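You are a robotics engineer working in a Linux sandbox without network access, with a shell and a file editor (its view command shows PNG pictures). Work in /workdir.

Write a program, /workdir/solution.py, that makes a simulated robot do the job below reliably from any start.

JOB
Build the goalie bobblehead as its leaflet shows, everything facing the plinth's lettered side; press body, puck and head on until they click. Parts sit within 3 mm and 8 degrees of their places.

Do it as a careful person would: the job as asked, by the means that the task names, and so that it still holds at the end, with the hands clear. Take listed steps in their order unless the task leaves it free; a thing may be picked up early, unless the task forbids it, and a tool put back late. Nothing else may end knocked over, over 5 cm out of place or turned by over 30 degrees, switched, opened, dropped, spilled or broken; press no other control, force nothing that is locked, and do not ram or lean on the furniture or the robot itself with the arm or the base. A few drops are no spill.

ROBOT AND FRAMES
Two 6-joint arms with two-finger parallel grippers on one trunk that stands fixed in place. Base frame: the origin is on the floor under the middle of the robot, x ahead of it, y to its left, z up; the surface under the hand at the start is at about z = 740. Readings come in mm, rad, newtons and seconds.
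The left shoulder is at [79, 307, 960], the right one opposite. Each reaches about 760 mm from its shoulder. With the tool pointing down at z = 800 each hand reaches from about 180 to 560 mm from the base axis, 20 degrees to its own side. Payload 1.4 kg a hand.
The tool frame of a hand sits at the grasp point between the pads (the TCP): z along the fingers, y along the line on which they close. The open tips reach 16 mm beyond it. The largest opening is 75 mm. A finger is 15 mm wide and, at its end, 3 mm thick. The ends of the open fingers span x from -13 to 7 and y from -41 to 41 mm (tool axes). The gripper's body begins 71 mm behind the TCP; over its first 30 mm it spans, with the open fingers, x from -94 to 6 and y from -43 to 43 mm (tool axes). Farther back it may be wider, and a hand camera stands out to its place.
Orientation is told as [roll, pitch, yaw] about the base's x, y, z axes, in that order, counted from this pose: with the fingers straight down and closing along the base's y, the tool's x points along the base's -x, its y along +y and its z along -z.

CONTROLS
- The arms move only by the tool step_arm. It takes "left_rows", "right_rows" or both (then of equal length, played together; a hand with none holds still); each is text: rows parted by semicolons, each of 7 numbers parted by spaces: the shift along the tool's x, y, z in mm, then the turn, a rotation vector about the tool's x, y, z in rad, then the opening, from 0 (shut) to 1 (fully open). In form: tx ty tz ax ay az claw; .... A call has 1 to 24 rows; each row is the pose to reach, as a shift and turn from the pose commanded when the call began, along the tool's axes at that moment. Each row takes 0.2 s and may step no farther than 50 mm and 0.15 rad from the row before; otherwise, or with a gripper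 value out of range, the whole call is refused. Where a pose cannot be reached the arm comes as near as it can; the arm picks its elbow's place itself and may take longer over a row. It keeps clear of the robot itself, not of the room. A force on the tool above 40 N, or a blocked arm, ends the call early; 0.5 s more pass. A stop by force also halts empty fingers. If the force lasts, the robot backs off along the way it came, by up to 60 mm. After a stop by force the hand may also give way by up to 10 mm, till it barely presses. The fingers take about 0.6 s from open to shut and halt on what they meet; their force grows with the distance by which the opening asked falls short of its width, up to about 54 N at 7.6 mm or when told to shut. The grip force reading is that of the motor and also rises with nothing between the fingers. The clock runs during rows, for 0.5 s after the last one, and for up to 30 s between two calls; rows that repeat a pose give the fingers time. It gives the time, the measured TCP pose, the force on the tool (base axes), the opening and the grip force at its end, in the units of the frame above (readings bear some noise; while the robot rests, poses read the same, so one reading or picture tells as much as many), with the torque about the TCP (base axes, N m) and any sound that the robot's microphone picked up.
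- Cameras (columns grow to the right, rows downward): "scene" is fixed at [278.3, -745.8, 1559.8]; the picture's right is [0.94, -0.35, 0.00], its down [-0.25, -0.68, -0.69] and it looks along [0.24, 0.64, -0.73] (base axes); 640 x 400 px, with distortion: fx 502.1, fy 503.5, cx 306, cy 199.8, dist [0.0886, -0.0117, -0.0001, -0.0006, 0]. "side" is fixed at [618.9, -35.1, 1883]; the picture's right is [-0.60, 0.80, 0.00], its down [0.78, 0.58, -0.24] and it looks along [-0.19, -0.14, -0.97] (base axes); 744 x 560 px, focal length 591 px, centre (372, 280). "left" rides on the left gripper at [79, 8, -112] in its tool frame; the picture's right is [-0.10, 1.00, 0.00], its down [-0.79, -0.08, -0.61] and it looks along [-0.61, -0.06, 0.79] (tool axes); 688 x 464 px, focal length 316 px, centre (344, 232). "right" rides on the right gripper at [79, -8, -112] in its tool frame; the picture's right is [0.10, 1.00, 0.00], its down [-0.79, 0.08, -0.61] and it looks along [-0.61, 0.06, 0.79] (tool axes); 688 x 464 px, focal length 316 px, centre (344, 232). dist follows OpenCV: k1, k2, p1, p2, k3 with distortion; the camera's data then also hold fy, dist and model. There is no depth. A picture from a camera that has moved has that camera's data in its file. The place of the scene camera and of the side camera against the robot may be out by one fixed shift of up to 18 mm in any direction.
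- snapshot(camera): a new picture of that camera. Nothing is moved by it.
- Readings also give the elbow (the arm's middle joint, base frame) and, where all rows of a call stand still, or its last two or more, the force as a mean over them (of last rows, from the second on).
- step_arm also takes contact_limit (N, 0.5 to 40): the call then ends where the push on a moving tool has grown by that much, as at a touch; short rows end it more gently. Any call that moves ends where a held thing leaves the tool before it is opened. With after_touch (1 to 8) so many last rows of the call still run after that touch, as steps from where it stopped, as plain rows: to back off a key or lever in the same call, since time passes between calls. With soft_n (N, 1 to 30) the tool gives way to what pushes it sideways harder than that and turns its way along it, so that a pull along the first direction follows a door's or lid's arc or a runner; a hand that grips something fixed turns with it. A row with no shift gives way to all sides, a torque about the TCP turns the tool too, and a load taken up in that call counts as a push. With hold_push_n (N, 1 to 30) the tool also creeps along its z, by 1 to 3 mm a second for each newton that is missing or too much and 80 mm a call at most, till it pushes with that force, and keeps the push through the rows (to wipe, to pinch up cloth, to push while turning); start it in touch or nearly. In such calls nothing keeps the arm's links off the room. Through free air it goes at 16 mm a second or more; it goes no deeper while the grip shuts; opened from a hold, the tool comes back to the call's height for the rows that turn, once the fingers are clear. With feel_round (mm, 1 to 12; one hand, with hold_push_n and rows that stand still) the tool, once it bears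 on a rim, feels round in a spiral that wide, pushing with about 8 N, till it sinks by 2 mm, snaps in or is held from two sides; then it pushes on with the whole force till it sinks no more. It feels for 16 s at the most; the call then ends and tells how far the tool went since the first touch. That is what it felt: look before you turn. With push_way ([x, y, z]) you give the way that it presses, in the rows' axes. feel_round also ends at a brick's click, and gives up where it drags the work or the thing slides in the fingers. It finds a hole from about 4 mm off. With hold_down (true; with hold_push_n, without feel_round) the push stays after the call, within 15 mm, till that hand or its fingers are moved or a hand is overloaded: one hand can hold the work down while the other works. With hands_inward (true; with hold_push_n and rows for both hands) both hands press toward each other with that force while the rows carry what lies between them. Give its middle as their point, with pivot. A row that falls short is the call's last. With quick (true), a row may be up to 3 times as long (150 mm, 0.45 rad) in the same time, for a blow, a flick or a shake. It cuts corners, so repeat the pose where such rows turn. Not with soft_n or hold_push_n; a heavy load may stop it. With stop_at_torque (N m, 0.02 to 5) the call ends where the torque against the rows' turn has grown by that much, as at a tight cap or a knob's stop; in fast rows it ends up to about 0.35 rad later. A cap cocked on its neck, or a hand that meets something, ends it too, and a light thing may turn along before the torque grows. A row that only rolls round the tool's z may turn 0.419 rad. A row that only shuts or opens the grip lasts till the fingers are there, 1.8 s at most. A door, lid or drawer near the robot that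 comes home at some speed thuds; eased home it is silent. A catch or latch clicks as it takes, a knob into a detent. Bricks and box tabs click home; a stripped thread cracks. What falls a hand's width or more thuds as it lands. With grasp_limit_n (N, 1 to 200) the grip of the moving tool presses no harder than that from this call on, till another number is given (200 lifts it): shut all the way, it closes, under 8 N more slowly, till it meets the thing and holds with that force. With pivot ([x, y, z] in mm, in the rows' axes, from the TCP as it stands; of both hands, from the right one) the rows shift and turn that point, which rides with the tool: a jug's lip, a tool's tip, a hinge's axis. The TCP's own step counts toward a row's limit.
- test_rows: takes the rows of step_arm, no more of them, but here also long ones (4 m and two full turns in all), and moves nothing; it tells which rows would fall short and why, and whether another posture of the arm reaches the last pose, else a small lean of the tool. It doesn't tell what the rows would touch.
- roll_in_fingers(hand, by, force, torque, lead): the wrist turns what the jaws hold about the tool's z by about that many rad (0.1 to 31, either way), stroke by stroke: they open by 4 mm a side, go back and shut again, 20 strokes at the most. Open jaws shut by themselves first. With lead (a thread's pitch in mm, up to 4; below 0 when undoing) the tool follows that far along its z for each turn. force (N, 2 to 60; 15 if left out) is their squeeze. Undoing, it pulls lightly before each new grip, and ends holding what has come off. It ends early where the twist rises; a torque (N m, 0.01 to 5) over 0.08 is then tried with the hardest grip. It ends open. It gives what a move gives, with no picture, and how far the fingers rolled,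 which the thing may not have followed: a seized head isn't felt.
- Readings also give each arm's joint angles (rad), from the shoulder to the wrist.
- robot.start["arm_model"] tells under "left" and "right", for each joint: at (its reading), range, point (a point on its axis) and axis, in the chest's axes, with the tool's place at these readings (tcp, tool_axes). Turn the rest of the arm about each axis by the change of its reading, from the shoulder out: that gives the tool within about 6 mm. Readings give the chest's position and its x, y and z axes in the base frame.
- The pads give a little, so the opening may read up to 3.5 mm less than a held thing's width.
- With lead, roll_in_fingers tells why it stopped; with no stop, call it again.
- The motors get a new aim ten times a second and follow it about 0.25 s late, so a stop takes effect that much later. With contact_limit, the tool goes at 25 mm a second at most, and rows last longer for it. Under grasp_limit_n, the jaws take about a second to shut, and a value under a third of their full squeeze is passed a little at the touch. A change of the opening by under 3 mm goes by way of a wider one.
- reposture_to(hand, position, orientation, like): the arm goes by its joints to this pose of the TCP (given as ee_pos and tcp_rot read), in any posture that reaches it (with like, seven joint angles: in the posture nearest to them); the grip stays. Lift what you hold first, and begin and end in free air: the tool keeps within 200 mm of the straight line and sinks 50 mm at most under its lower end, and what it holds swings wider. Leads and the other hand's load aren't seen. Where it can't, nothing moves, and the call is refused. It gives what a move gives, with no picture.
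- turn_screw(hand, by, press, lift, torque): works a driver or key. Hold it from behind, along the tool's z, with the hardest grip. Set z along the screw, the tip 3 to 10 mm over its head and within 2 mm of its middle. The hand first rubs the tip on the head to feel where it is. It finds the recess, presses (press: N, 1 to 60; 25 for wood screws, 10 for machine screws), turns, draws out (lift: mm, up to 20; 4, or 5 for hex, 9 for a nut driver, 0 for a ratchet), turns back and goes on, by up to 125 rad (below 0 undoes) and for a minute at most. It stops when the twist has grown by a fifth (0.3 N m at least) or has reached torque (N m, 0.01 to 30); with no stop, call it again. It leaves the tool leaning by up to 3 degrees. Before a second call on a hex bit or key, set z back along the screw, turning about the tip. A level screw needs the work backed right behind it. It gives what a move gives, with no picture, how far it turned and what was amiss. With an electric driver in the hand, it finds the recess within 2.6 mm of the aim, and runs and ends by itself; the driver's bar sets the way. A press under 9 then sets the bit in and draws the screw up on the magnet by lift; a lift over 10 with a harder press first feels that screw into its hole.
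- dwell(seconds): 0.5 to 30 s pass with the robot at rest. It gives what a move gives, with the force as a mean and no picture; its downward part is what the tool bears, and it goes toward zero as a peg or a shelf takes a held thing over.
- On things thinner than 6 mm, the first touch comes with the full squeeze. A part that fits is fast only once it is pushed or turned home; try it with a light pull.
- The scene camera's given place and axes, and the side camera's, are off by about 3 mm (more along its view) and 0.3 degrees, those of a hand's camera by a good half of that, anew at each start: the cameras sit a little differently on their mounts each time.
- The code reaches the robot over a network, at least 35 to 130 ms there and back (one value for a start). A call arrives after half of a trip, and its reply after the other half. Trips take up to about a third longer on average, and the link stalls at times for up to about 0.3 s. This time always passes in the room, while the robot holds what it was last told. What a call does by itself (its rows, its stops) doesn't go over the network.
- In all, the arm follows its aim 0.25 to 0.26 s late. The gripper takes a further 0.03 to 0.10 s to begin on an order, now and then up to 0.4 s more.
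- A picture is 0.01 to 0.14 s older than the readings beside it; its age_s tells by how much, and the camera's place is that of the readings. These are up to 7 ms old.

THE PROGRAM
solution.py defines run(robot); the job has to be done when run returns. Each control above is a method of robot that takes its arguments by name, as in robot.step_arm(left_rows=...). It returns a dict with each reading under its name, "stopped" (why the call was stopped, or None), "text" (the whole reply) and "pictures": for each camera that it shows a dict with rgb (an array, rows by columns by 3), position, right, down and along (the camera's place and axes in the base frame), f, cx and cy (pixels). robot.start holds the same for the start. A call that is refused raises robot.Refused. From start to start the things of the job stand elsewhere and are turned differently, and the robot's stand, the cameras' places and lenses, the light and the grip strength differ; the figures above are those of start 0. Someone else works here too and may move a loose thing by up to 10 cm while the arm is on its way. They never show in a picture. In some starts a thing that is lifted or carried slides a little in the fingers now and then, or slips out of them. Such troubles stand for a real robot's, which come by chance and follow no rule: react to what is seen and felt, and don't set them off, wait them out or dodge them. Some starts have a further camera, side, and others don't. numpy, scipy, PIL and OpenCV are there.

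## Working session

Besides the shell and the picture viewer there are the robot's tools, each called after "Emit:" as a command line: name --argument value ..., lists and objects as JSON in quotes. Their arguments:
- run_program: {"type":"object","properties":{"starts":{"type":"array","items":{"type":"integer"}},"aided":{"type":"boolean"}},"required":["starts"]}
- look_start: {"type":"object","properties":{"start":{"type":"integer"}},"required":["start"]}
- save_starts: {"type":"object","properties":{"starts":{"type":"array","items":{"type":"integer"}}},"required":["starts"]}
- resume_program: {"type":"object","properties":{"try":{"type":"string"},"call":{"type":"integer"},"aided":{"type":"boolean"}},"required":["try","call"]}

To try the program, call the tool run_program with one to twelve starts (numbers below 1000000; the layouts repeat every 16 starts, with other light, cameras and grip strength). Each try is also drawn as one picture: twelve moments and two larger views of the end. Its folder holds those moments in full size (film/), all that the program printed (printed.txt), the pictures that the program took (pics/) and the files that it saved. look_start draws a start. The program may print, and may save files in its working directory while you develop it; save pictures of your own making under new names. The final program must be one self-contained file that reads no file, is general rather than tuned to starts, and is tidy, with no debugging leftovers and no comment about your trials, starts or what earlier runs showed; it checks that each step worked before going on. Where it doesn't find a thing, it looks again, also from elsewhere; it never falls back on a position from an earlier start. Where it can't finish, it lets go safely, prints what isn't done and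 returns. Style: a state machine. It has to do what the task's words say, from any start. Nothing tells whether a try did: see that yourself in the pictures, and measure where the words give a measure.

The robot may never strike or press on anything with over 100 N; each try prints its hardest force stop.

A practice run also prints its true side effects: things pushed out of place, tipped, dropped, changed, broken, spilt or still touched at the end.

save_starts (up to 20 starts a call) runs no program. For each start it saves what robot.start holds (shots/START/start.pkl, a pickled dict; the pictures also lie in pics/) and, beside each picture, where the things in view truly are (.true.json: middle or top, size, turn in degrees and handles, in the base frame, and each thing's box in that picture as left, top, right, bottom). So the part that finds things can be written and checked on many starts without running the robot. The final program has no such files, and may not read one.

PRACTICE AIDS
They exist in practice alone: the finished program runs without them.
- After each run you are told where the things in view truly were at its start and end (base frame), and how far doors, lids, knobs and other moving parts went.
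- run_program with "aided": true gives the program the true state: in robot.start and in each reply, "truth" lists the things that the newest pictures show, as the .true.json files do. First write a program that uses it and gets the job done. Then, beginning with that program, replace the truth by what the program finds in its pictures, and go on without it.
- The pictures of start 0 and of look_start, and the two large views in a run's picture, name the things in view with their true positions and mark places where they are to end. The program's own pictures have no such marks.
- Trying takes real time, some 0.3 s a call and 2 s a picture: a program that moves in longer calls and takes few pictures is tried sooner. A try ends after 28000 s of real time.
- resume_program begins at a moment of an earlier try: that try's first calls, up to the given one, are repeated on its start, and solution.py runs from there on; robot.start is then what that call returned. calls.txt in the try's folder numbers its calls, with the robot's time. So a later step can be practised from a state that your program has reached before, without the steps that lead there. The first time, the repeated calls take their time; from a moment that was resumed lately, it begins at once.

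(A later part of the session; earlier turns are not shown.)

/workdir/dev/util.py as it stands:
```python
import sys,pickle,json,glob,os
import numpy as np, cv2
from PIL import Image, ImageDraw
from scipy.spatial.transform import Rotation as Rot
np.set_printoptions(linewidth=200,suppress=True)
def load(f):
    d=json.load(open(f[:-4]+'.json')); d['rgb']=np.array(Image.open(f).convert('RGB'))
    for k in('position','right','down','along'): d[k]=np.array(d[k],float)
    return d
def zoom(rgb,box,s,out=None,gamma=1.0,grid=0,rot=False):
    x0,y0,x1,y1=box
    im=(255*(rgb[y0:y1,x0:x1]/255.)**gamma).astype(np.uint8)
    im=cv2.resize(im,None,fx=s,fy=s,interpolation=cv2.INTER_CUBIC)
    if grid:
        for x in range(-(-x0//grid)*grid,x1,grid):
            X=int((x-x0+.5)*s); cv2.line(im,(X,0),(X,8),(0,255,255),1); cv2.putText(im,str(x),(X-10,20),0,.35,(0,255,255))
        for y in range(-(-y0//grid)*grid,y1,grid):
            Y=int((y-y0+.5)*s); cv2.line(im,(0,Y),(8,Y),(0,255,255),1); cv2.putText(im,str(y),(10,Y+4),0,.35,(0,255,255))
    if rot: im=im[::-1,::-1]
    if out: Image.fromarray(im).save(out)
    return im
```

```bash
cd /workdir; ls; ls dev runs; wc -l dev/*.py; cat dev/base.py
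```

```text
dev
pics
runs
shots
solution.py
start0
dev:
an1.py
an2.py
an3.py
base.py
fit_body.py
fit_head.py
fitdev.py
geo.py
models.py
mont.py
util.py

runs:
002_start7
003_start7
004_start7
005_start4
006_start14
006_start9
   12 dev/an1.py
   24 dev/an2.py
   14 dev/an3.py
   85 dev/base.py
   10 dev/fit_body.py
   10 dev/fit_head.py
   67 dev/fitdev.py
  129 dev/geo.py
   25 dev/models.py
   17 dev/mont.py
   21 dev/util.py
  414 total
import numpy as np, time, pickle, json
from scipy.spatial.transform import Rotation as Rot
R0=np.diag([-1.,1,-1])
def rpy(r,p,y): return Rot.from_euler('xyz',[r,p,y]).as_matrix()@R0
def to_rpy(R): return Rot.from_matrix(R@R0).as_euler('xyz')
class Arm:
    def __init__(s,robot,side):
        s.r=robot; s.side=side; s.last=robot.start
        s.p=np.array(robot.start[side+'_ee_pos'],float); s.R=rpy(*robot.start[side+'_tcp_rot']); s.g=1.0
    def meas(s): return np.array(s.last[s.side+'_ee_pos'],float), rpy(*s.last[s.side+'_tcp_rot'])
    def go(s,p,R=None,g=None,step=40,hold=0,**kw):
        p=np.array(p,float); R=s.R if R is None else R; g=s.g if g is None else g
        while True:
            d=s.R.T@(p-s.p); w=Rot.from_matrix(s.R.T@R).as_rotvec()
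            n=max(1,int(np.ceil(max(np.linalg.norm(d)/step,np.linalg.norm(w)/0.14))))
            m=min(n,24-hold)
            fr=[(i+1)/n for i in range(m)]+[m/n]*hold
            rows=';'.join(' '.join('%.4f'%v for v in [*(d*f),*(w*f),g]) for f in fr)
            t=time.time()
            s.last=s.r.step_arm(**{s.side+'_rows':rows},**kw)
            s.p=s.p+s.R@d*fr[-1]; s.R=s.R@Rot.from_rotvec(w*fr[-1]).as_matrix(); s.g=g
            pm,Rm=s.meas()
            print('t',s.last['time'],'cmd',s.p.round(1),to_rpy(s.R).round(3),'err',(pm-s.p).round(1),np.degrees(Rot.from_matrix(Rm@s.R.T).as_rotvec()).round(1),'F',s.last[s.side+'_contact_force'],'w',s.last[s.side+'_width'],s.last['stopped'],list(s.last.get('pictures',{})))
            if m==n or s.last['stopped']: return s.last
class Kin:
    def __init__(s,start,side):
        m=start['arm_model'][side]; k=[0,1,3,4,5,6]
        s.k=k; s.at=np.array(m['at'])[k]; s.rng=np.array(m['range'])[k]
        s.pt=np.array(m['point'])[k]+np.array(start['chest position']); s.ax=np.array(m['axis'])[k]; s.ax/=np.linalg.norm(s.ax,axis=1)[:,None]
        s.tcp=np.array(m['tcp'])+np.array(start['chest position']); s.Rt=Rot.from_matrix(np.array(m['tool_axes']).T).as_matrix()
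    def fk(s,q,jac=False):
        R=np.eye(3); t=np.zeros(3); ax=[]; pt=[]
        for j in range(6):
            ax.append(R@s.ax[j]); pt.append(R@s.pt[j]+t)
            Q=Rot.from_rotvec(s.ax[j]*(q[j]-s.at[j])).as_matrix()
            t=t+R@(s.pt[j]-Q@s.pt[j]); R=R@Q
        p=R@s.tcp+t; R=R@s.Rt
        if not jac: return p,R
        ax=np.array(ax); pt=np.array(pt)
        return p,R,np.vstack([np.cross(ax,p-pt).T,ax.T])
    def ik(s,p,R,q):
        q=np.array(q,float)
        for _ in range(50):
            a,B,J=s.fk(q,True); e=np.r_[p-a,200*Rot.from_matrix(R@B.T).as_rotvec()]; J[3:]*=200
            if np.abs(e).max()<1e-4: break
            d=np.linalg.solve(J.T@J+1*np.eye(6),J.T@e); q+=d*min(1,0.4/np.abs(d).max())
        return q
def Rz(a): return Rot.from_euler('z',a,degrees=True).as_matrix()
class JArm(Arm):
    def __init__(s,robot,side):
        super().__init__(robot,side); s.K=Kin(robot.start,side); s.q=s.K.at.copy(); s.p,s.R=s.K.fk(s.q)
        pic=robot.start['pictures'][side]; p,R=s.meas()
        s.cp=R.T@(pic['position']-p); s.cR=R.T@np.array([pic['right'],pic['down'],pic['along']]).T
    def play(s,qs,g=None,**kw):
        g=s.g if g is None else g
        for i in range(0,len(qs),24):
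            rows=[]
            for q in qs[i:i+24]:
                p,R=s.K.fk(q); rows.append(' '.join('%.5f'%v for v in [*(s.R.T@(p-s.p)),*Rot.from_matrix(s.R.T@R).as_rotvec(),g]))
            s.last=s.r.step_arm(**{s.side+'_rows':';'.join(rows)},**kw); s.p,s.R,s.q,s.g=p,R,q,g
            if s.last['stopped']: print('STOP',s.last['text']); break
        return s.last
    def qm(s): return s.K.ik(*s.meas(),s.q)
    def goq(s,q,hold=2,step=40,**kw):
        n=1
        while True:
            qs=[s.q+(q-s.q)*i/n for i in range(n+1)]; P=[s.K.fk(x) for x in qs]
            if all(np.linalg.norm(a[0]-b[0])<step and Rot.from_matrix(a[1].T@b[1]).magnitude()<0.14 for a,b in zip(P,P[1:])): break
            n+=1+n//5
        return s.play(qs[1:]+[q]*hold,**kw)
    def ok(s,p,R):
        for q0 in (s.q,np.array([0,0.5,1.5,1.0,1.57,0])):
            q=s.K.ik(np.array(p,float),R,q0); a,B=s.K.fk(q)
            if np.linalg.norm(a-p)<1 and np.all(q>s.K.rng[:,0]+.03) and np.all(q<s.K.rng[:,1]-.03): return q
    def to(s,p,R,fix=0,**kw):
        q=s.ok(p,R)
        if q is None: print('unreachable',np.round(p),to_rpy(R).round(2)); return None
        d=np.array([.008,.031,.013,.016,.016,.017])
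        r=s.goq(q+d*np.clip((q-s.qm())/.02,-1,1),**kw)
        pm,Rm=s.meas(); print(s.side,'t',r['time'],np.round(p),'err',(pm-p).round(1),((s.qm()-q)*1000).round(0),'F',r[s.side+'_contact_force'],'w',r[s.side+'_width'])
        return r
    def viewpose(s,t,az,el,dist,off=20):
        Rc=Rz(az)@Rot.from_euler('y',el-off-52.2,degrees=True).as_matrix()@R0
        d=Rz(az)@np.array([np.cos(np.radians(el)),0,-np.sin(np.radians(el))])
        return np.array(t)-d*dist-Rc@s.cp,Rc
```

```bash
cd /workdir; cat dev/geo.py dev/models.py dev/fitdev.py
```

```text
import numpy as np, cv2
from scipy.spatial.transform import Rotation as Rot

def unit(v):
    return v / np.maximum(np.linalg.norm(v, axis=-1, keepdims=True), 1e-12)

def turn(axis, degrees):
    return Rot.from_euler(axis, degrees, degrees=True).as_matrix()

def pose(p=(0, 0, 0), R=None):
    T = np.eye(4); T[:3, 3] = p
    if R is not None: T[:3, :3] = R
    return T

def inv(T):
    return pose(-T[:3, :3].T @ T[:3, 3], T[:3, :3].T)

def apply(T, X):
    return np.asarray(X) @ T[:3, :3].T + T[:3, 3]

def twist(v):
    return pose(v[:3], Rot.from_rotvec(v[3:]).as_matrix())

def untwist(T):
    return np.r_[T[:3, 3], Rot.from_matrix(T[:3, :3]).as_rotvec()]

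BALL, BOX, DRUM = range(3)
def ball(m, c, r, R=np.eye(3)): return [(BALL, m, np.array(c, float), np.ones(3) * r, R)]
def box(m, c, r, R=np.eye(3)): return [(BOX, m, np.array(c, float), np.ones(3) * r, R)]
def drum(m, c, r, h, R=np.eye(3)): return [(DRUM, m, np.array(c, float), np.array([r, r, h], float), R)]
def rod(m, a, b, r, ends=True):
    a, b = np.array(a, float), np.array(b, float)
    z = unit(b - a); x = unit(np.cross([0.31, 0.73, 0.11], z))
    shaft = drum(m, (a + b) / 2, r, np.linalg.norm(b - a) / 2, np.c_[x, np.cross(z, x), z])
    return shaft + (ball(m, a, r) + ball(m, b, r) if ends else [])

class Shape:
    def __init__(s, solids):
        s.kind = np.array([k[0] for k in solids]); s.mat = np.array([k[1] for k in solids])
        s.c = np.array([k[2] for k in solids]); s.half = np.array([k[3] for k in solids]); s.R = np.array([k[4] for k in solids])
        s.A = s.R * s.half[:, None, :]; s.B = np.linalg.inv(s.A)

    def cast(s, eye, rays):
        """Nearest hit of each ray: its parameter (inf for none), the solid and the face."""
        n = len(rays); best = np.full(n, np.inf); which = np.full(n, -1); face = np.zeros(n, int)
        length = np.linalg.norm(rays, axis=1); to = s.c - eye
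        near = (to @ rays.T / length) ** 2 > ((to ** 2).sum(1) - np.where(s.kind == BALL, s.half.max(1) ** 2, (s.half ** 2).sum(1)))[:, None]
        for i, kind in enumerate(s.kind):
            k = np.flatnonzero(near[i])
            if not len(k): continue
            o = s.B[i] @ -to[i]; d = rays[k] @ s.B[i].T
            with np.errstate(divide='ignore', invalid='ignore'):
                m = (3, 0, 2)[kind]
                lo, hi, f = np.full(len(k), -np.inf), np.full(len(k), np.inf), np.zeros(len(k), int)
                if m:
                    a, b = (d[:, :m] ** 2).sum(1), d[:, :m] @ o[:m]
                    root = np.sqrt(b * b - a * (o[:m] @ o[:m] - 1))
                    lo, hi = (-b - root) / a, (-b + root) / a
                for j in range(m, 3):
                    t1, t2 = (-1 - o[j]) / d[:, j], (1 - o[j]) / d[:, j]
                    t = np.minimum(t1, t2); f[t > lo] = j + 1
                    lo, hi = np.maximum(lo, t), np.minimum(hi, np.maximum(t1, t2))
                hit = (lo <= hi) & (lo > 0) & (lo < best[k])
            k = k[hit]; best[k], which[k], face[k] = lo[hit], i, f[hit]
        return best, which, face

    def outline(s, eye, step):
        """Points and tangents of every solid's rim as seen from the eye, about `step` apart."""
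        U, V, I = [], [], []
        def add(i, u, v): U.append(u); V.append(np.broadcast_to(v, u.shape)); I.append(np.full(len(u), i))
        def line(i, a, b):
            n = int(np.linalg.norm((b - a) * s.half[i]) / step)
            if n: add(i, a + (b - a) * ((np.arange(n) + .5) / n)[:, None], b - a)
        def ring(i, c, x, y):
            n = max(6, int(np.pi * (np.linalg.norm(x * s.half[i]) + np.linalg.norm(y * s.half[i])) / step))
            t = (np.arange(n) * 2 * np.pi / n)[:, None]
            add(i, c + x * np.cos(t) + y * np.sin(t), y * np.cos(t) - x * np.sin(t))
        E = np.eye(3)
        for i, kind in enumerate(s.kind):
            o = s.B[i] @ (eye - s.c[i])
            if kind == BALL:
                x = unit(np.cross(o, [.3, .5, .8])); r = np.sqrt(max(0, 1 - 1 / (o @ o)))
                ring(i, o / (o @ o), r * x, r * unit(np.cross(o, x)))
            elif kind == DRUM:
                for z in (-1, 1): ring(i, z * E[2], E[0], E[1])
                o[2] = 0
                if o @ o > 1:
                    for side in (-1, 1):
                        p = o / (o @ o) + side * np.sqrt(1 - 1 / (o @ o)) * unit(np.cross(E[2], o))
                        line(i, p - E[2], p + E[2])
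            else:
                for j in range(3):
                    for a in (-1, 1):
                        for b in (-1, 1):
                            if a * o[j - 1] > 1 or b * o[j - 2] > 1:
                                p = a * E[j - 1] + b * E[j - 2]; line(i, p - E[j], p + E[j])
        U, V, I = np.concatenate(U), np.concatenate(V), np.concatenate(I)
        s.last = U, I
        return s.c[I] + np.einsum('nij,nj->ni', s.A[I], U), unit(np.einsum('nij,nj->ni', s.A[I], V)), I

class View:
    def __init__(s, pic):
        rgb = np.ascontiguousarray(pic['rgb']); s.f = pic['f']; s.c = np.array([pic['cx'] - .5, pic['cy'] - .5])
        if 'dist' in pic:
            K = np.array([[s.f, 0, s.c[0]], [0, pic.get('fy', s.f), s.c[1]], [0, 0, 1]]); K2 = K.copy(); K2[1, 1] = s.f
            rgb = cv2.undistort(rgb, K, np.array(pic['dist'], float), None, K2)
        s.rgb = rgb; s.img = rgb.astype(np.float32); s.size = np.array(rgb.shape[1::-1])
        s.T = pose(pic['position'], Rot.from_matrix(np.c_[pic['right'], pic['down'], pic['along']]).as_matrix())
    def project(s, P): return P[..., :2] / P[..., 2:] * s.f + s.c
    def rays(s, uv): return np.c_[(uv - s.c) / s.f, np.ones(len(uv))]
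    def inside(s, uv, m=2): return ((uv >= m) & (uv < s.size - 1 - m)).all(-1)

def sample(img, uv):
    uv = uv.astype(np.float32)
    return cv2.remap(img, uv[..., 0], uv[..., 1], cv2.INTER_LINEAR, borderMode=cv2.BORDER_REPLICATE)

def contour(view, shape, T, px=2.5):
    """Visible rim points of a shape at pose T (camera frame): model points, image normals, materials."""
    eye = inv(T)[:3, 3]
    X, V, I = shape.outline(eye, px * np.linalg.norm(eye - shape.c.mean(0)) / view.f)
    P = apply(T, X); uv = view.project(P)
    t = unit(view.project(apply(T, X + .01 * V)) - uv); n = np.c_[t[:, 1], -t[:, 0]]
    k = np.flatnonzero(view.inside(uv) & (P[:, 2] > 20))
    k = k[shape.cast(eye, X[k] - eye)[0] > 1 - .4 / P[k, 2]]
    d, w, f = (a.reshape(2, -1) for a in shape.cast(eye, view.rays(np.r_[uv[k] - .7 * n[k], uv[k] + .7 * n[k]]) @ T[:3, :3]))
    m = np.where(w < 0, -1, shape.mat[w]); d = np.minimum(d, 1e4)
    keep = ((m[0] != m[1]) | ((w[0] == w[1]) & (f[0] != f[1]) & (w[0] >= 0))) & (w == I[k]).any(0)
    k = k[keep]
    return X[k], n[k], m[:, keep].T, k
from geo import *
PURPLE,GREEN,WHITE,BLACK,GREY,ORANGE,WOOD,GLOSS,HOLE,STEEL,HAND=range(11)
BODY=dict(bz=10,lx=10,ly=-1.0,lw=7.5,ld=8,lz=46,s0=19.1,s1=28.1,s2=37.1,so=.6,pz=50,px=19.0,py=12.5,ph=10,tz=70.6,tx=20.7,ty=13.3,th=22.5,cz=90.4,cr=8.8,ch=2.8,sx=17.5,sz=82,sr=7.5,sh=7.5,ax=18.4,az=79.1,ar=6.7,ex=23.4,ey=-2.9,ez=64.2,hx=21.3,hy=-16.1,hz=58,hr=5.3,kx=-22,ky=-20,kz=58,kw=7.0,kd=2.5,kh=10,gx=22.5,gy=-18,gz=60,gw=9.1,gd=5,gh=10,nr=4.5,nh=5.1,nz=131.0,wy=-13.4,wz=64.5,ww=4,wh=3.3,ux=5.7,uz=69,vx=2.2,vz=72,ur=1.6,uh=2)
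def body(p):
    p=type('P',(),p); S=box(GREY,(0,0,p.bz/2),(20,12,p.bz/2))
    for s in(-1,1):
        S+=box(WHITE,(s*p.lx,p.ly,(p.lz+p.bz)/2),(p.lw,p.ld,(p.lz-p.bz)/2))
        for z in(p.s0,p.s1,p.s2): S+=box(GREEN,(s*p.lx,p.ly,z),(p.lw+p.so,p.ld+p.so,.8))
        S+=ball(GREEN,(s*p.sx,0,p.sz),(p.sr,p.sr,p.sh))+rod(PURPLE,(s*p.ax,0,p.az),(s*p.ex,p.ey,p.ez),p.ar,False)+ball(PURPLE,(s*p.ex,p.ey,p.ez),p.ar)+rod(PURPLE,(s*p.ex,p.ey,p.ez),(s*p.hx,p.hy,p.hz),p.hr,False)
    S+=ball(BLACK,(0,0,p.pz),(p.px,p.py,p.ph))+ball(PURPLE,(0,0,p.tz),(p.tx,p.ty,p.th))+ball(BLACK,(0,0,p.cz),(p.cr,p.cr,p.ch))
    S+=box(WHITE,(p.kx,p.ky,p.kz),(p.kw,p.kd,p.kh))+ball(ORANGE,(p.gx,p.gy,p.gz),(p.gw,p.gd,p.gh))+drum(WHITE,(0,0,p.nz),p.nr,p.nh)
    S+=ball(WHITE,(0,p.wy,p.wz),(p.ww,.3,p.wh))
    for s in(-1,1): S+=ball(WHITE,(s*p.ux,p.wy,p.uz),(p.ur,.3,p.uh))+ball(WHITE,(s*p.vx,p.wy,p.vz),(p.ur,.3,p.uh))
    return S
HEAD=dict(hy=1,hz=42,hx=24,hd=25,hh=17,ex=20.5,ey=1,ez=56.5,ew=7.5,ed=3,eh=7.5,fz=25,fx=21,fd=21,fh=20,my=-20,mz=17,mw=10,md=9,mh=8,ny=-28,nz=20,nw=4.5,nd=2.5,nh=3.2,cx=10,cy=-9,cz=16,cr=10,ix=8,iy=-18,iz=28,ir=2.2,so=.8,sr=1.3,a0=20,a1=160,kr=13,kh=3)
def head(p):
    p=type('P',(),p); S=ball(PURPLE,(0,p.hy,p.hz),(p.hx,p.hd,p.hh))+ball(WHITE,(0,0,p.fz),(p.fx,p.fd,p.fh))+ball(WHITE,(0,p.my,p.mz),(p.mw,p.md,p.mh))+ball(BLACK,(0,p.ny,p.nz),(p.nw,p.nd,p.nh))+drum(BLACK,(0,0,p.kh),p.kr,p.kh)
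    for s in(-1,1): S+=ball(WHITE,(s*p.ex,p.ey,p.ez),(p.ew,p.ed,p.eh))+ball(WHITE,(s*p.cx,p.cy,p.cz),p.cr)+ball(BLACK,(s*p.ix,p.iy,p.iz),p.ir)
    a=np.radians(np.linspace(p.a0,p.a1,9)); P=np.c_[0*a,p.hy-(p.hd+p.so)*np.cos(a),p.hz+(p.hh+p.so)*np.sin(a)]
    for u,v in zip(P,P[1:]): S+=rod(GREEN,u,v,p.sr,False)
    return S
PLINTH=dict(px=48,py=43,h=18,ry=34,rw=36.6,rd=2.5,rz=0,sx=-6,sy=-31,sw=20.6,sd=2.5,kw=20.6,kd=12.6,nx=33,ny=-29,nr=1.5)
def plinth(p):
    p=type('P',(),p)
    return box(GLOSS,(0,0,18-p.h/2),(p.px,p.py,p.h/2))+box(HOLE,(0,p.ry,18),(p.rw,p.rd,.02))+box(HOLE,(p.sx,p.sy,18),(p.sw,p.sd,.02))+box(HOLE,(0,0,18),(p.kw,p.kd,.02))+drum(STEEL,(p.nx,p.ny,21),p.nr,3)
import sys; sys.path.insert(0,'/workdir/dev')
from util import *; from geo import *; from models import *
def draw(view,shape,T,s=4,box=None,gamma=.6,rot=True,extra=None):
    X,n,m,k=contour(view,shape,T,1.5); uv=view.project(apply(T,X))
    if box is None:
        lo=np.maximum(uv.min(0)-12,0).astype(int); hi=np.minimum(uv.max(0)+12,view.size).astype(int); box=(*lo,*hi)
    im=zoom(view.rgb,box,s,gamma=gamma).copy()
    for u in (uv-box[:2]+.5)*s-.5: cv2.circle(im,(int(round(u[0])),int(round(u[1]))),0 if s<4 else 1,(0,255,255),-1)
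    return im[::-1,::-1] if rot else im
def tile(ims,out,cols):
    w=max(i.shape[1] for i in ims); h=max(i.shape[0] for i in ims)
    W=np.zeros((h*((len(ims)+cols-1)//cols),w*cols,3),np.uint8)
    for j,i in enumerate(ims): W[(j//cols)*h:(j//cols)*h+i.shape[0],(j%cols)*w:(j%cols)*w+i.shape[1]]=i
    Image.fromarray(W).save(out)
def edge_strength(view,uv,n,R,dt=.5):
    t=np.arange(-R-1,R+1.01,dt); p=sample(view.img,uv[:,None]+t[None,:,None]*n[:,None]); k=int(1/dt)
    a,b=p[:,:-2*k],p[:,2*k:]; g=b-a; mean=(a+b)/2; L=mean.mean(-1,keepdims=True)+12
    u=unit(mean+5); along=(g*u).sum(-1,keepdims=True); perp=g-along*u
    return t[k:-k],np.sqrt((along**2).sum(-1)+9*(perp**2).sum(-1))/L[...,0]
def jac(view,T,X,n):
    P=apply(T,X); z=P[:,2:]; g=np.c_[n,-(n*P[:,:2]/z).sum(1)]*view.f/z; g=g@T[:3,:3]
    return np.c_[g,np.cross(X,g)]
def match(view,uv,n,R,sig):
    t,e=edge_strength(view,uv,n,R); pk=(e[:,1:-1]>=e[:,:-2])&(e[:,1:-1]>e[:,2:])
    sc=pk*e[:,1:-1]/(e[:,1:-1]+.5)*np.exp(-.5*(t[1:-1]/sig)**2); j=sc.argmax(1)+1; i=np.arange(len(uv))
    a,b,c=e[i,j-1],e[i,j],e[i,j+1]; d=t[j]+.5*np.clip((a-c)/(2*(a-2*b+c)-1e-9),-.5,.5)
    return d,sc.max(1)
def coarse(view,shape,T,R=25):
    X,n,m,k=contour(view,shape,T,2.5); uv=view.project(apply(T,X)); best=[]
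    for dx in range(-R,R+1,2):
        for dy in range(-R,R+1,2):
            p=uv+[dx,dy]; q=sample(view.img,np.stack([p-1.5*n,p+1.5*n],1)); g=q[:,1]-q[:,0]; mean=q.mean(1); u=unit(mean+5); al=(g*u).sum(1); e=np.sqrt(al**2+9*((g**2).sum(1)-al**2).clip(0))/(mean.mean(1)+12)
            best.append(((e/(e+.6)).mean(),dx,dy))
    _,dx,dy=max(best); z=apply(T,X)[:,2].mean(); return pose(np.array([dx,dy,0])*z/view.f)@T
def refine(view,shape,T,sigs=(5,4,3,2,1.5,1,1),mask=None):
    for sig in sigs:
        X,n,m,k=contour(view,shape,T); uv=view.project(apply(T,X)); d,w=match(view,uv,n,int(2.5*sig+1),sig); J=jac(view,T,X,n)
        if mask is not None: w=w*mask(uv)
        x=np.zeros(6)
        for _ in range(5):
            W=w/(1+((d-J@x)/(.6*sig))**2); x=np.linalg.solve(J.T@(W[:,None]*J)+np.diag([.02]*3+[100]*3)*sig,J.T@(W*d))
        T=T@twist(x)
    return T
def bundle(build,par,items,free,sigs=(3,2,2,1.5,1,1,1),prior=1.):
    par=dict(par); p0=np.array([par[k] for k in free],float)
    for sig in sigs:
        S=Shape(build(par)); dS=[Shape(build({**par,k:par[k]+.01})) for k in free]; rows=[]
        for it in items:
            v,T=it['v'],it['T']; X,n,m,k=contour(v,S,T); U,I=S.last[0][k],S.last[1][k]
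            uv=v.project(apply(T,X)); d,w=match(v,uv,n,int(2.5*sig+1),sig); J=jac(v,T,X,n)
            if 'mask' in it: w=w*it['mask'](uv)
            G=np.array([((s.c[I]+np.einsum('nij,nj->ni',s.A[I],U)-X)*J[:,:3]).sum(1)/.01 for s in dS]).T
            rows.append((J,G,d,w))
        nf=len(free); N=nf+6*len(items); x=np.zeros(N)
        for _ in range(5):
            H=np.zeros((N,N)); b=np.zeros(N); H[:nf,:nf]+=prior*np.eye(nf); b[:nf]+=prior*.3*(p0-[par[k] for k in free]); res=[]
            for i,(J,G,d,w) in enumerate(rows):
                ix=np.r_[np.arange(nf),nf+6*i+np.arange(6)]; A=np.c_[G,J]; r=d-A@x[ix]; W=w/(1+(r/(.6*sig))**2)
                H[np.ix_(ix,ix)]+=A.T@(W[:,None]*A)+np.diag([0]*nf+[.02]*3+[100]*3); b[ix]+=A.T@(W*d); res.append(np.median(abs(r)))
            x=np.linalg.solve(H,b)
        for k,v in zip(free,x): par[k]+=v
        for i,it in enumerate(items): it['T']=it['T']@twist(x[nf+6*i:nf+6*i+6])
    print(np.round(res,2)); print(','.join('%s=%.1f'%kv for kv in par.items()))
    return par
def truthpose(start,name,off=(0,0)):
    t=[t for t in start['truth'] if t['name']==name][0]; R=turn('z',t['yaw'])
    return pose(np.r_[t['centre'][:2],t['foot_top_z'][0]]+R@[*off,0],R)
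```

View /workdir/start0/pics/000_scene.png

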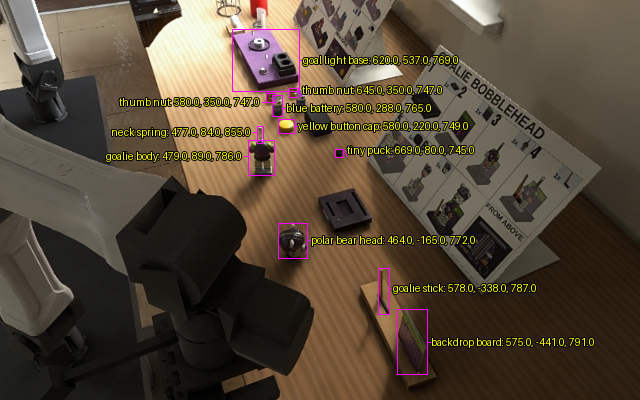

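```bash
cd /workdir; cat dev/util.py dev/mont.py; python3 -c "
import pickle,json,glob
import numpy as np
for s in range(16):
    st=pickle.load(open(f'shots/{s}/start.pkl','rb'))
    T={}
    for f in glob.glob(f'shots/{s}/pics/*.true.json'):
        d=json.load(open(f))
        for t in (d if isinstance(d,list) else d.get('things',d)):
            T[t['name']]=t
    if s==0: print(list(T)); print(T['goalie body']); print(st.keys())
    print(s,' | '.join('%s %s %s'%(k.split()[-1],np.round(T[k]['centre'][:2]).astype(int).tolist(),round(T[k].get('yaw',0))) for k in T if any(w in k for w in ['plinth','goalie body','head','puck','stick','backdrop','rest'])), 'z',T['tiny puck']['foot_top_z'][0] if 'tiny puck' in T else None)
"
```

```text
import sys,pickle,json,glob,os
import numpy as np, cv2
from PIL import Image, ImageDraw
from scipy.spatial.transform import Rotation as Rot
np.set_printoptions(linewidth=200,suppress=True)
def load(f):
    d=json.load(open(f[:-4]+'.json')); d['rgb']=np.array(Image.open(f).convert('RGB'))
    for k in('position','right','down','along'): d[k]=np.array(d[k],float)
    return d
def zoom(rgb,box,s,out=None,gamma=1.0,grid=0,rot=False):
    x0,y0,x1,y1=box
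    im=(255*(rgb[y0:y1,x0:x1]/255.)**gamma).astype(np.uint8)
    im=cv2.resize(im,None,fx=s,fy=s,interpolation=cv2.INTER_CUBIC)
    if grid:
        for x in range(-(-x0//grid)*grid,x1,grid):
            X=int((x-x0+.5)*s); cv2.line(im,(X,0),(X,8),(0,255,255),1); cv2.putText(im,str(x),(X-10,20),0,.35,(0,255,255))
        for y in range(-(-y0//grid)*grid,y1,grid):
            Y=int((y-y0+.5)*s); cv2.line(im,(0,Y),(8,Y),(0,255,255),1); cv2.putText(im,str(y),(10,Y+4),0,.35,(0,255,255))
    if rot: im=im[::-1,::-1]
    if out: Image.fromarray(im).save(out)
    return im
import sys
from PIL import Image, ImageDraw
def mont(files,out,cols=2,scale=1.0,rot=True,crop=None):
    ims=[]
    for f in files:
        im=Image.open(f).convert('RGB') if isinstance(f,str) else Image.fromarray(f)
        if crop: im=im.crop(crop)
        if rot: im=im.rotate(180)
        im=im.resize((int(im.width*scale),int(im.height*scale)),Image.LANCZOS)
        if isinstance(f,str): ImageDraw.Draw(im).text((3,3),f[-28:],fill=(0,255,255))
        ims.append(im)
    w=max(i.width for i in ims);h=max(i.height for i in ims)
    W=Image.new('RGB',(w*cols,h*((len(ims)+cols-1)//cols)))
    for j,i in enumerate(ims): W.paste(i,((j%cols)*w,(j//cols)*h))
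    W.save(out)
if __name__=='__main__':
    mont(sys.argv[4:],sys.argv[1],int(sys.argv[2]),float(sys.argv[3]))
['backdrop board', 'goalie stick', 'goalie body', 'tiny puck', 'polar bear head', 'small cherry jar', 'small sage tin', 'mini ginger ale can', 'small juice box', 'thumb nut', 'chilling stone box', 'blue battery', 'neck spring', 'yellow button cap', 'goal light base']
{'name': 'goalie body', 'centre': [479.0, 89.0, 786.0], 'size': [64.0, 35.0, 93.0], 'yaw': 161.0, 'tilt': 0, 'foot_top_z': [740.0, 833.0], 'box': [59, 237, 124, 312]}
dict_keys(['stopped', 'text', 'time', 'left_ee_pos', 'left_tcp_rot', 'left_contact_force', 'left_moment', 'left_width', 'left_grip_force', 'left_joint angles', 'left_elbow', 'right_ee_pos', 'right_tcp_rot', 'right_contact_force', 'right_moment', 'right_width', 'right_grip_force', 'right_joint angles', 'right_elbow', 'chest position', 'chest axes', 'pictures', 'arm_model'])
0 board [575, -441] -92 | stick [578, -338] -92 | body [479, 89] 161 | puck [669, 80] 38 | head [464, -165] 158 z 740.0
1 board [477, -394] -84 | stick [466, -292] -84 | body [326, -311] 169 | puck [475, -49] -39 | head [419, -519] 25 | plinth [455, -150] -90 | rest [472, -347] -84 z 740.0
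2 board [605, 37] -14 | stick [505, 62] -14 | body [559, 223] 125 | puck [411, 109] -36 | head [322, 147] 175 | plinth [428, 216] -45 | leaflet [596, 447] -59 | rest [559, 49] -14 z 740.0
3 board [272, -579] -154 | stick [365, -533] -154 | body [603, -147] -169 | puck [395, -366] 27 | head [480, -133] 117 | rest [315, -557] -154 | plinth [499, -286] -135 z 740.0
4 board [489, -525] -58 | stick [434, -438] -58 | body [484, -336] 41 | puck [529, -82] -40 | head [325, -126] -31 | rest [464, -485] -58 | plinth [505, -200] -90 | rest [485, 635] -90 z 740.0
5 board [409, -460] -73 | stick [379, -361] -73 | body [497, 14] -103 | puck [384, -273] 56 | head [537, -275] -30 | rest [395, -414] -73 | plinth [505, -150] -90 z 740.0
6 board [545, -475] -108 | stick [576, -376] -108 | body [407, -173] 158 | puck [447, 47] 65 | head [454, -326] 19 | plinth [555, -200] -90 | rest [559, -429] -108 z 740.0
7 board [307, -394] -123 | stick [364, -307] -123 | body [460, -253] 105 | puck [414, 28] -165 | head [236, -170] 12 | rest [333, -354] -123 | plinth [405, -100] -90 | leaflet [636, -56] -90 z 740.0
8 board [503, -487] -83 | stick [492, -384] -83 | body [486, -62] -106 | puck [525, -153] -179 | head [511, 44] 146 | rest [498, -439] -83 | plinth [605, -150] -90 z 740.0
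9 board [546, -523] -99 | stick [562, -421] -99 | body [397, -146] -17 | puck [521, -30] -20 | head [391, -328] 30 | rest [553, -476] -99 | plinth [555, -150] -90 z 740.0
10 board [503, -459] -51 | stick [438, -379] -51 | body [509, -36] -20 | puck [371, -153] 17 | head [338, -256] -57 | plinth [455, -200] -90 | rest [473, -422] -51 z 740.0
11 board [408, -442] -73 | stick [378, -343] -73 | body [505, -445] -55 | puck [420, -87] -3 | head [425, -592] 22 | rest [394, -396] -73 | plinth [455, -200] -90 | leaflet [694, -211] -87 z 740.0
12 board [529, -456] -59 | stick [476, -367] -59 | body [550, -250] 72 | puck [511, 63] 8 | head [643, -488] 101 | rest [505, -414] -59 | plinth [555, -150] -90 z 740.0
13 board [518, -525] -96 | stick [529, -422] -96 | body [383, -164] -35 | puck [521, 1] 157 | head [437, -358] 107 | plinth [505, -200] -90 z 740.0
14 board [561, -355] -75 | stick [534, -255] -75 | body [338, -200] -72 | puck [420, -228] -153 | head [492, 113] 174 | rest [549, -308] -75 | plinth [505, -100] -90 z 740.0
15 board [751, -23] -45 | stick [678, 51] -45 | body [363, 151] 24 | puck [442, 127] -152 | head [519, 35] -93 | plinth [499, 216] -45 z 740.0
```

```bash
cd /workdir; ls runs/*/ | head -60; ls runs/003_start7/pics | head -40; cat runs/006_start9/printed.txt | head -30
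```

```text
runs/002_start7/:
pics

runs/003_start7/:
calls.txt
film
film.png
log.pkl
pics
printed.txt
solution.py

runs/004_start7/:
calls.txt
film
film.png
log.pkl
pics
printed.txt
solution.py

runs/005_start4/:
calls.txt
film
film.png
log.pkl
pics
printed.txt
solution.py

runs/006_start14/:
calls.txt
film
film.png
log.pkl
pics
printed.txt
solution.py

runs/006_start9/:
calls.txt
film
film.png
log.pkl
pics
printed.txt
solution.py
000_left.json
000_left.png
000_right.json
000_right.png
000_scene.json
000_scene.png
000_side.json
000_side.png
003_right.json
003_right.png
006_right.json
006_right.png
008_right.json
008_right.png
010_right.json
010_right.png
012_right.json
012_right.png
016_right.json
016_right.png
018_right.json
018_right.png
020_right.json
020_right.png
left t 3.8 [250 350 980] err [-0.1  2.1  3.7] [ -4. -18.  -2.  -1.   7.  -6.] F [3.3, -0.2, 1.7] w 74.9
right t 6.6 [ 397. -146.  980.] err [-1.7  1.6 -5.4] [ 6. 16. -1.  6.  1.  5.] F [-5.1, -2.0, -2.4] w 74.9
unreachable [ 409. -137.  900.] [0.   0.22 0.  ]
right t 8.2 [ 377. -137.  870.] err [ 0.1 -0.8  1.6] [-2. -5. -1.  4.  2.  3.] F [5.1, 1.5, 0.2] w 74.9
right t 10.7 [ 377. -154.  870.] err [1.5 1.3 2.9] [ 1. -5. -5.  1. -2. -2.] F [3.7, 2.7, 0.3] w 74.9
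right t 13.5 [ 394. -179.  866.] err [-3.9 -1.6 -5.9] [-2. 16.  3.  7. -0. -3.] F [-5.0, 0.2, -1.0] w 74.9
right t 15.9 [ 370. -175.  851.] err [1.  0.6 4.4] [  1. -12.  -4.   8.   1.   0.] F [3.2, 1.9, 0.8] w 74.9
right t 18.4 [ 358. -151.  851.] err [1.9 0.6 4.4] [ -3. -12.  -2.  -0.  -3.   3.] F [2.9, 0.2, -0.3] w 74.9
right t 20.8 [ 364. -124.  851.] err [-3.3 -2.2 -6.7] [-1. 13.  9. -5. -6. -5.] F [-2.1, -3.6, -0.7] w 74.9
right t 22.6 [ 377. -113.  863.] err [-3.2 -1.7 -5.7] [ 2. 11.  8. -1.  0.  1.] F [-4.0, -2.7, -0.4] w 74.9
right t 24.4 [ 397. -119.  868.] err [-3.3 -3.1 -5.5] [-4. 11.  7.  5. -3.  2.] F [-4.8, -3.1, -1.4] w 74.9
right t 27.6 [ 300 -300  980] err [-0.6 -0.1  4.1] [  1. -18.  -1.   1.   2.  -1.] F [2.5, 0.3, 1.0] w 74.9
right t 30.8 [ 528. -406.  849.] err [-2.7  0.1 -6.3] [-1. 12.  1.  6. -1. -1.] F [0.3, 0.4, 1.4] w 74.9
right t 32.6 [ 557. -411.  858.] err [-2.1 -0.4 -4.9] [-2. 11. -2.  6.  1.  4.] F [-6.6, 1.4, 0.0] w 74.9
right t 35.1 [ 541. -423.  856.] err [-0.4 -0.6 -0.3] [-1.  2. -4.  6.  0. -6.] F [6.3, -2.0, 0.3] w 74.9
right t 38.3 [ 557. -401.  856.] err [-1.3 -0.2 -0.2] [-2. -3.  4.  1. -3.  1.] F [-1.6, -0.4, 1.0] w 74.9
unreachable [ 586. -416.  891.] [ 0.    0.14 -0.16]
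right t 40.7 [ 512. -508.  853.] err [-1.2 -1.5  1.2] [-4. -4.  1.  3.  0. -2.] F [4.8, -1.6, -1.0] w 74.9
right t 42.6 [ 541. -513.  862.] err [-2.2  1.7 -5.3] [ 2.  5. 10. -1.  3. -2.] F [-8.2, 3.3, -1.7] w 74.9
right t 45.0 [ 525. -525.  860.] err [-0.2 -1.5 -0.7] [-2.  5. -8.  5.  4. -1.] F [5.1, -3.0, -0.4] w 74.9
right t 48.8 [ 541. -503.  860.] err [ 0.2 -0.2 -0.9] [-0.  4. -5.  3.  1.  1.] F [5.1, -2.6, -0.4] w 74.9
unreachable [ 570. -518.  895.] [ 0.    0.14 -0.16]
right t 51.6 [ 300 -300  980] err [-1.6  1.4  4. ] [  3. -25.   7.  -3.  -5.  -2.] F [3.0, -1.2, 2.0] w 74.9
```

```bash
cd /workdir; python3 dev/mont.py /tmp/m1.png 3 0.9 $(ls runs/006_start9/pics/*right.png | sed -n '2p;4p;7p;12p;14p;17p'); python3 dev/mont.py /tmp/m2.png 2 1.1 $(ls runs/003_start7/pics/*right.png | sed -n '2p;4p;7p;9p')
```

```text
(no output)
```

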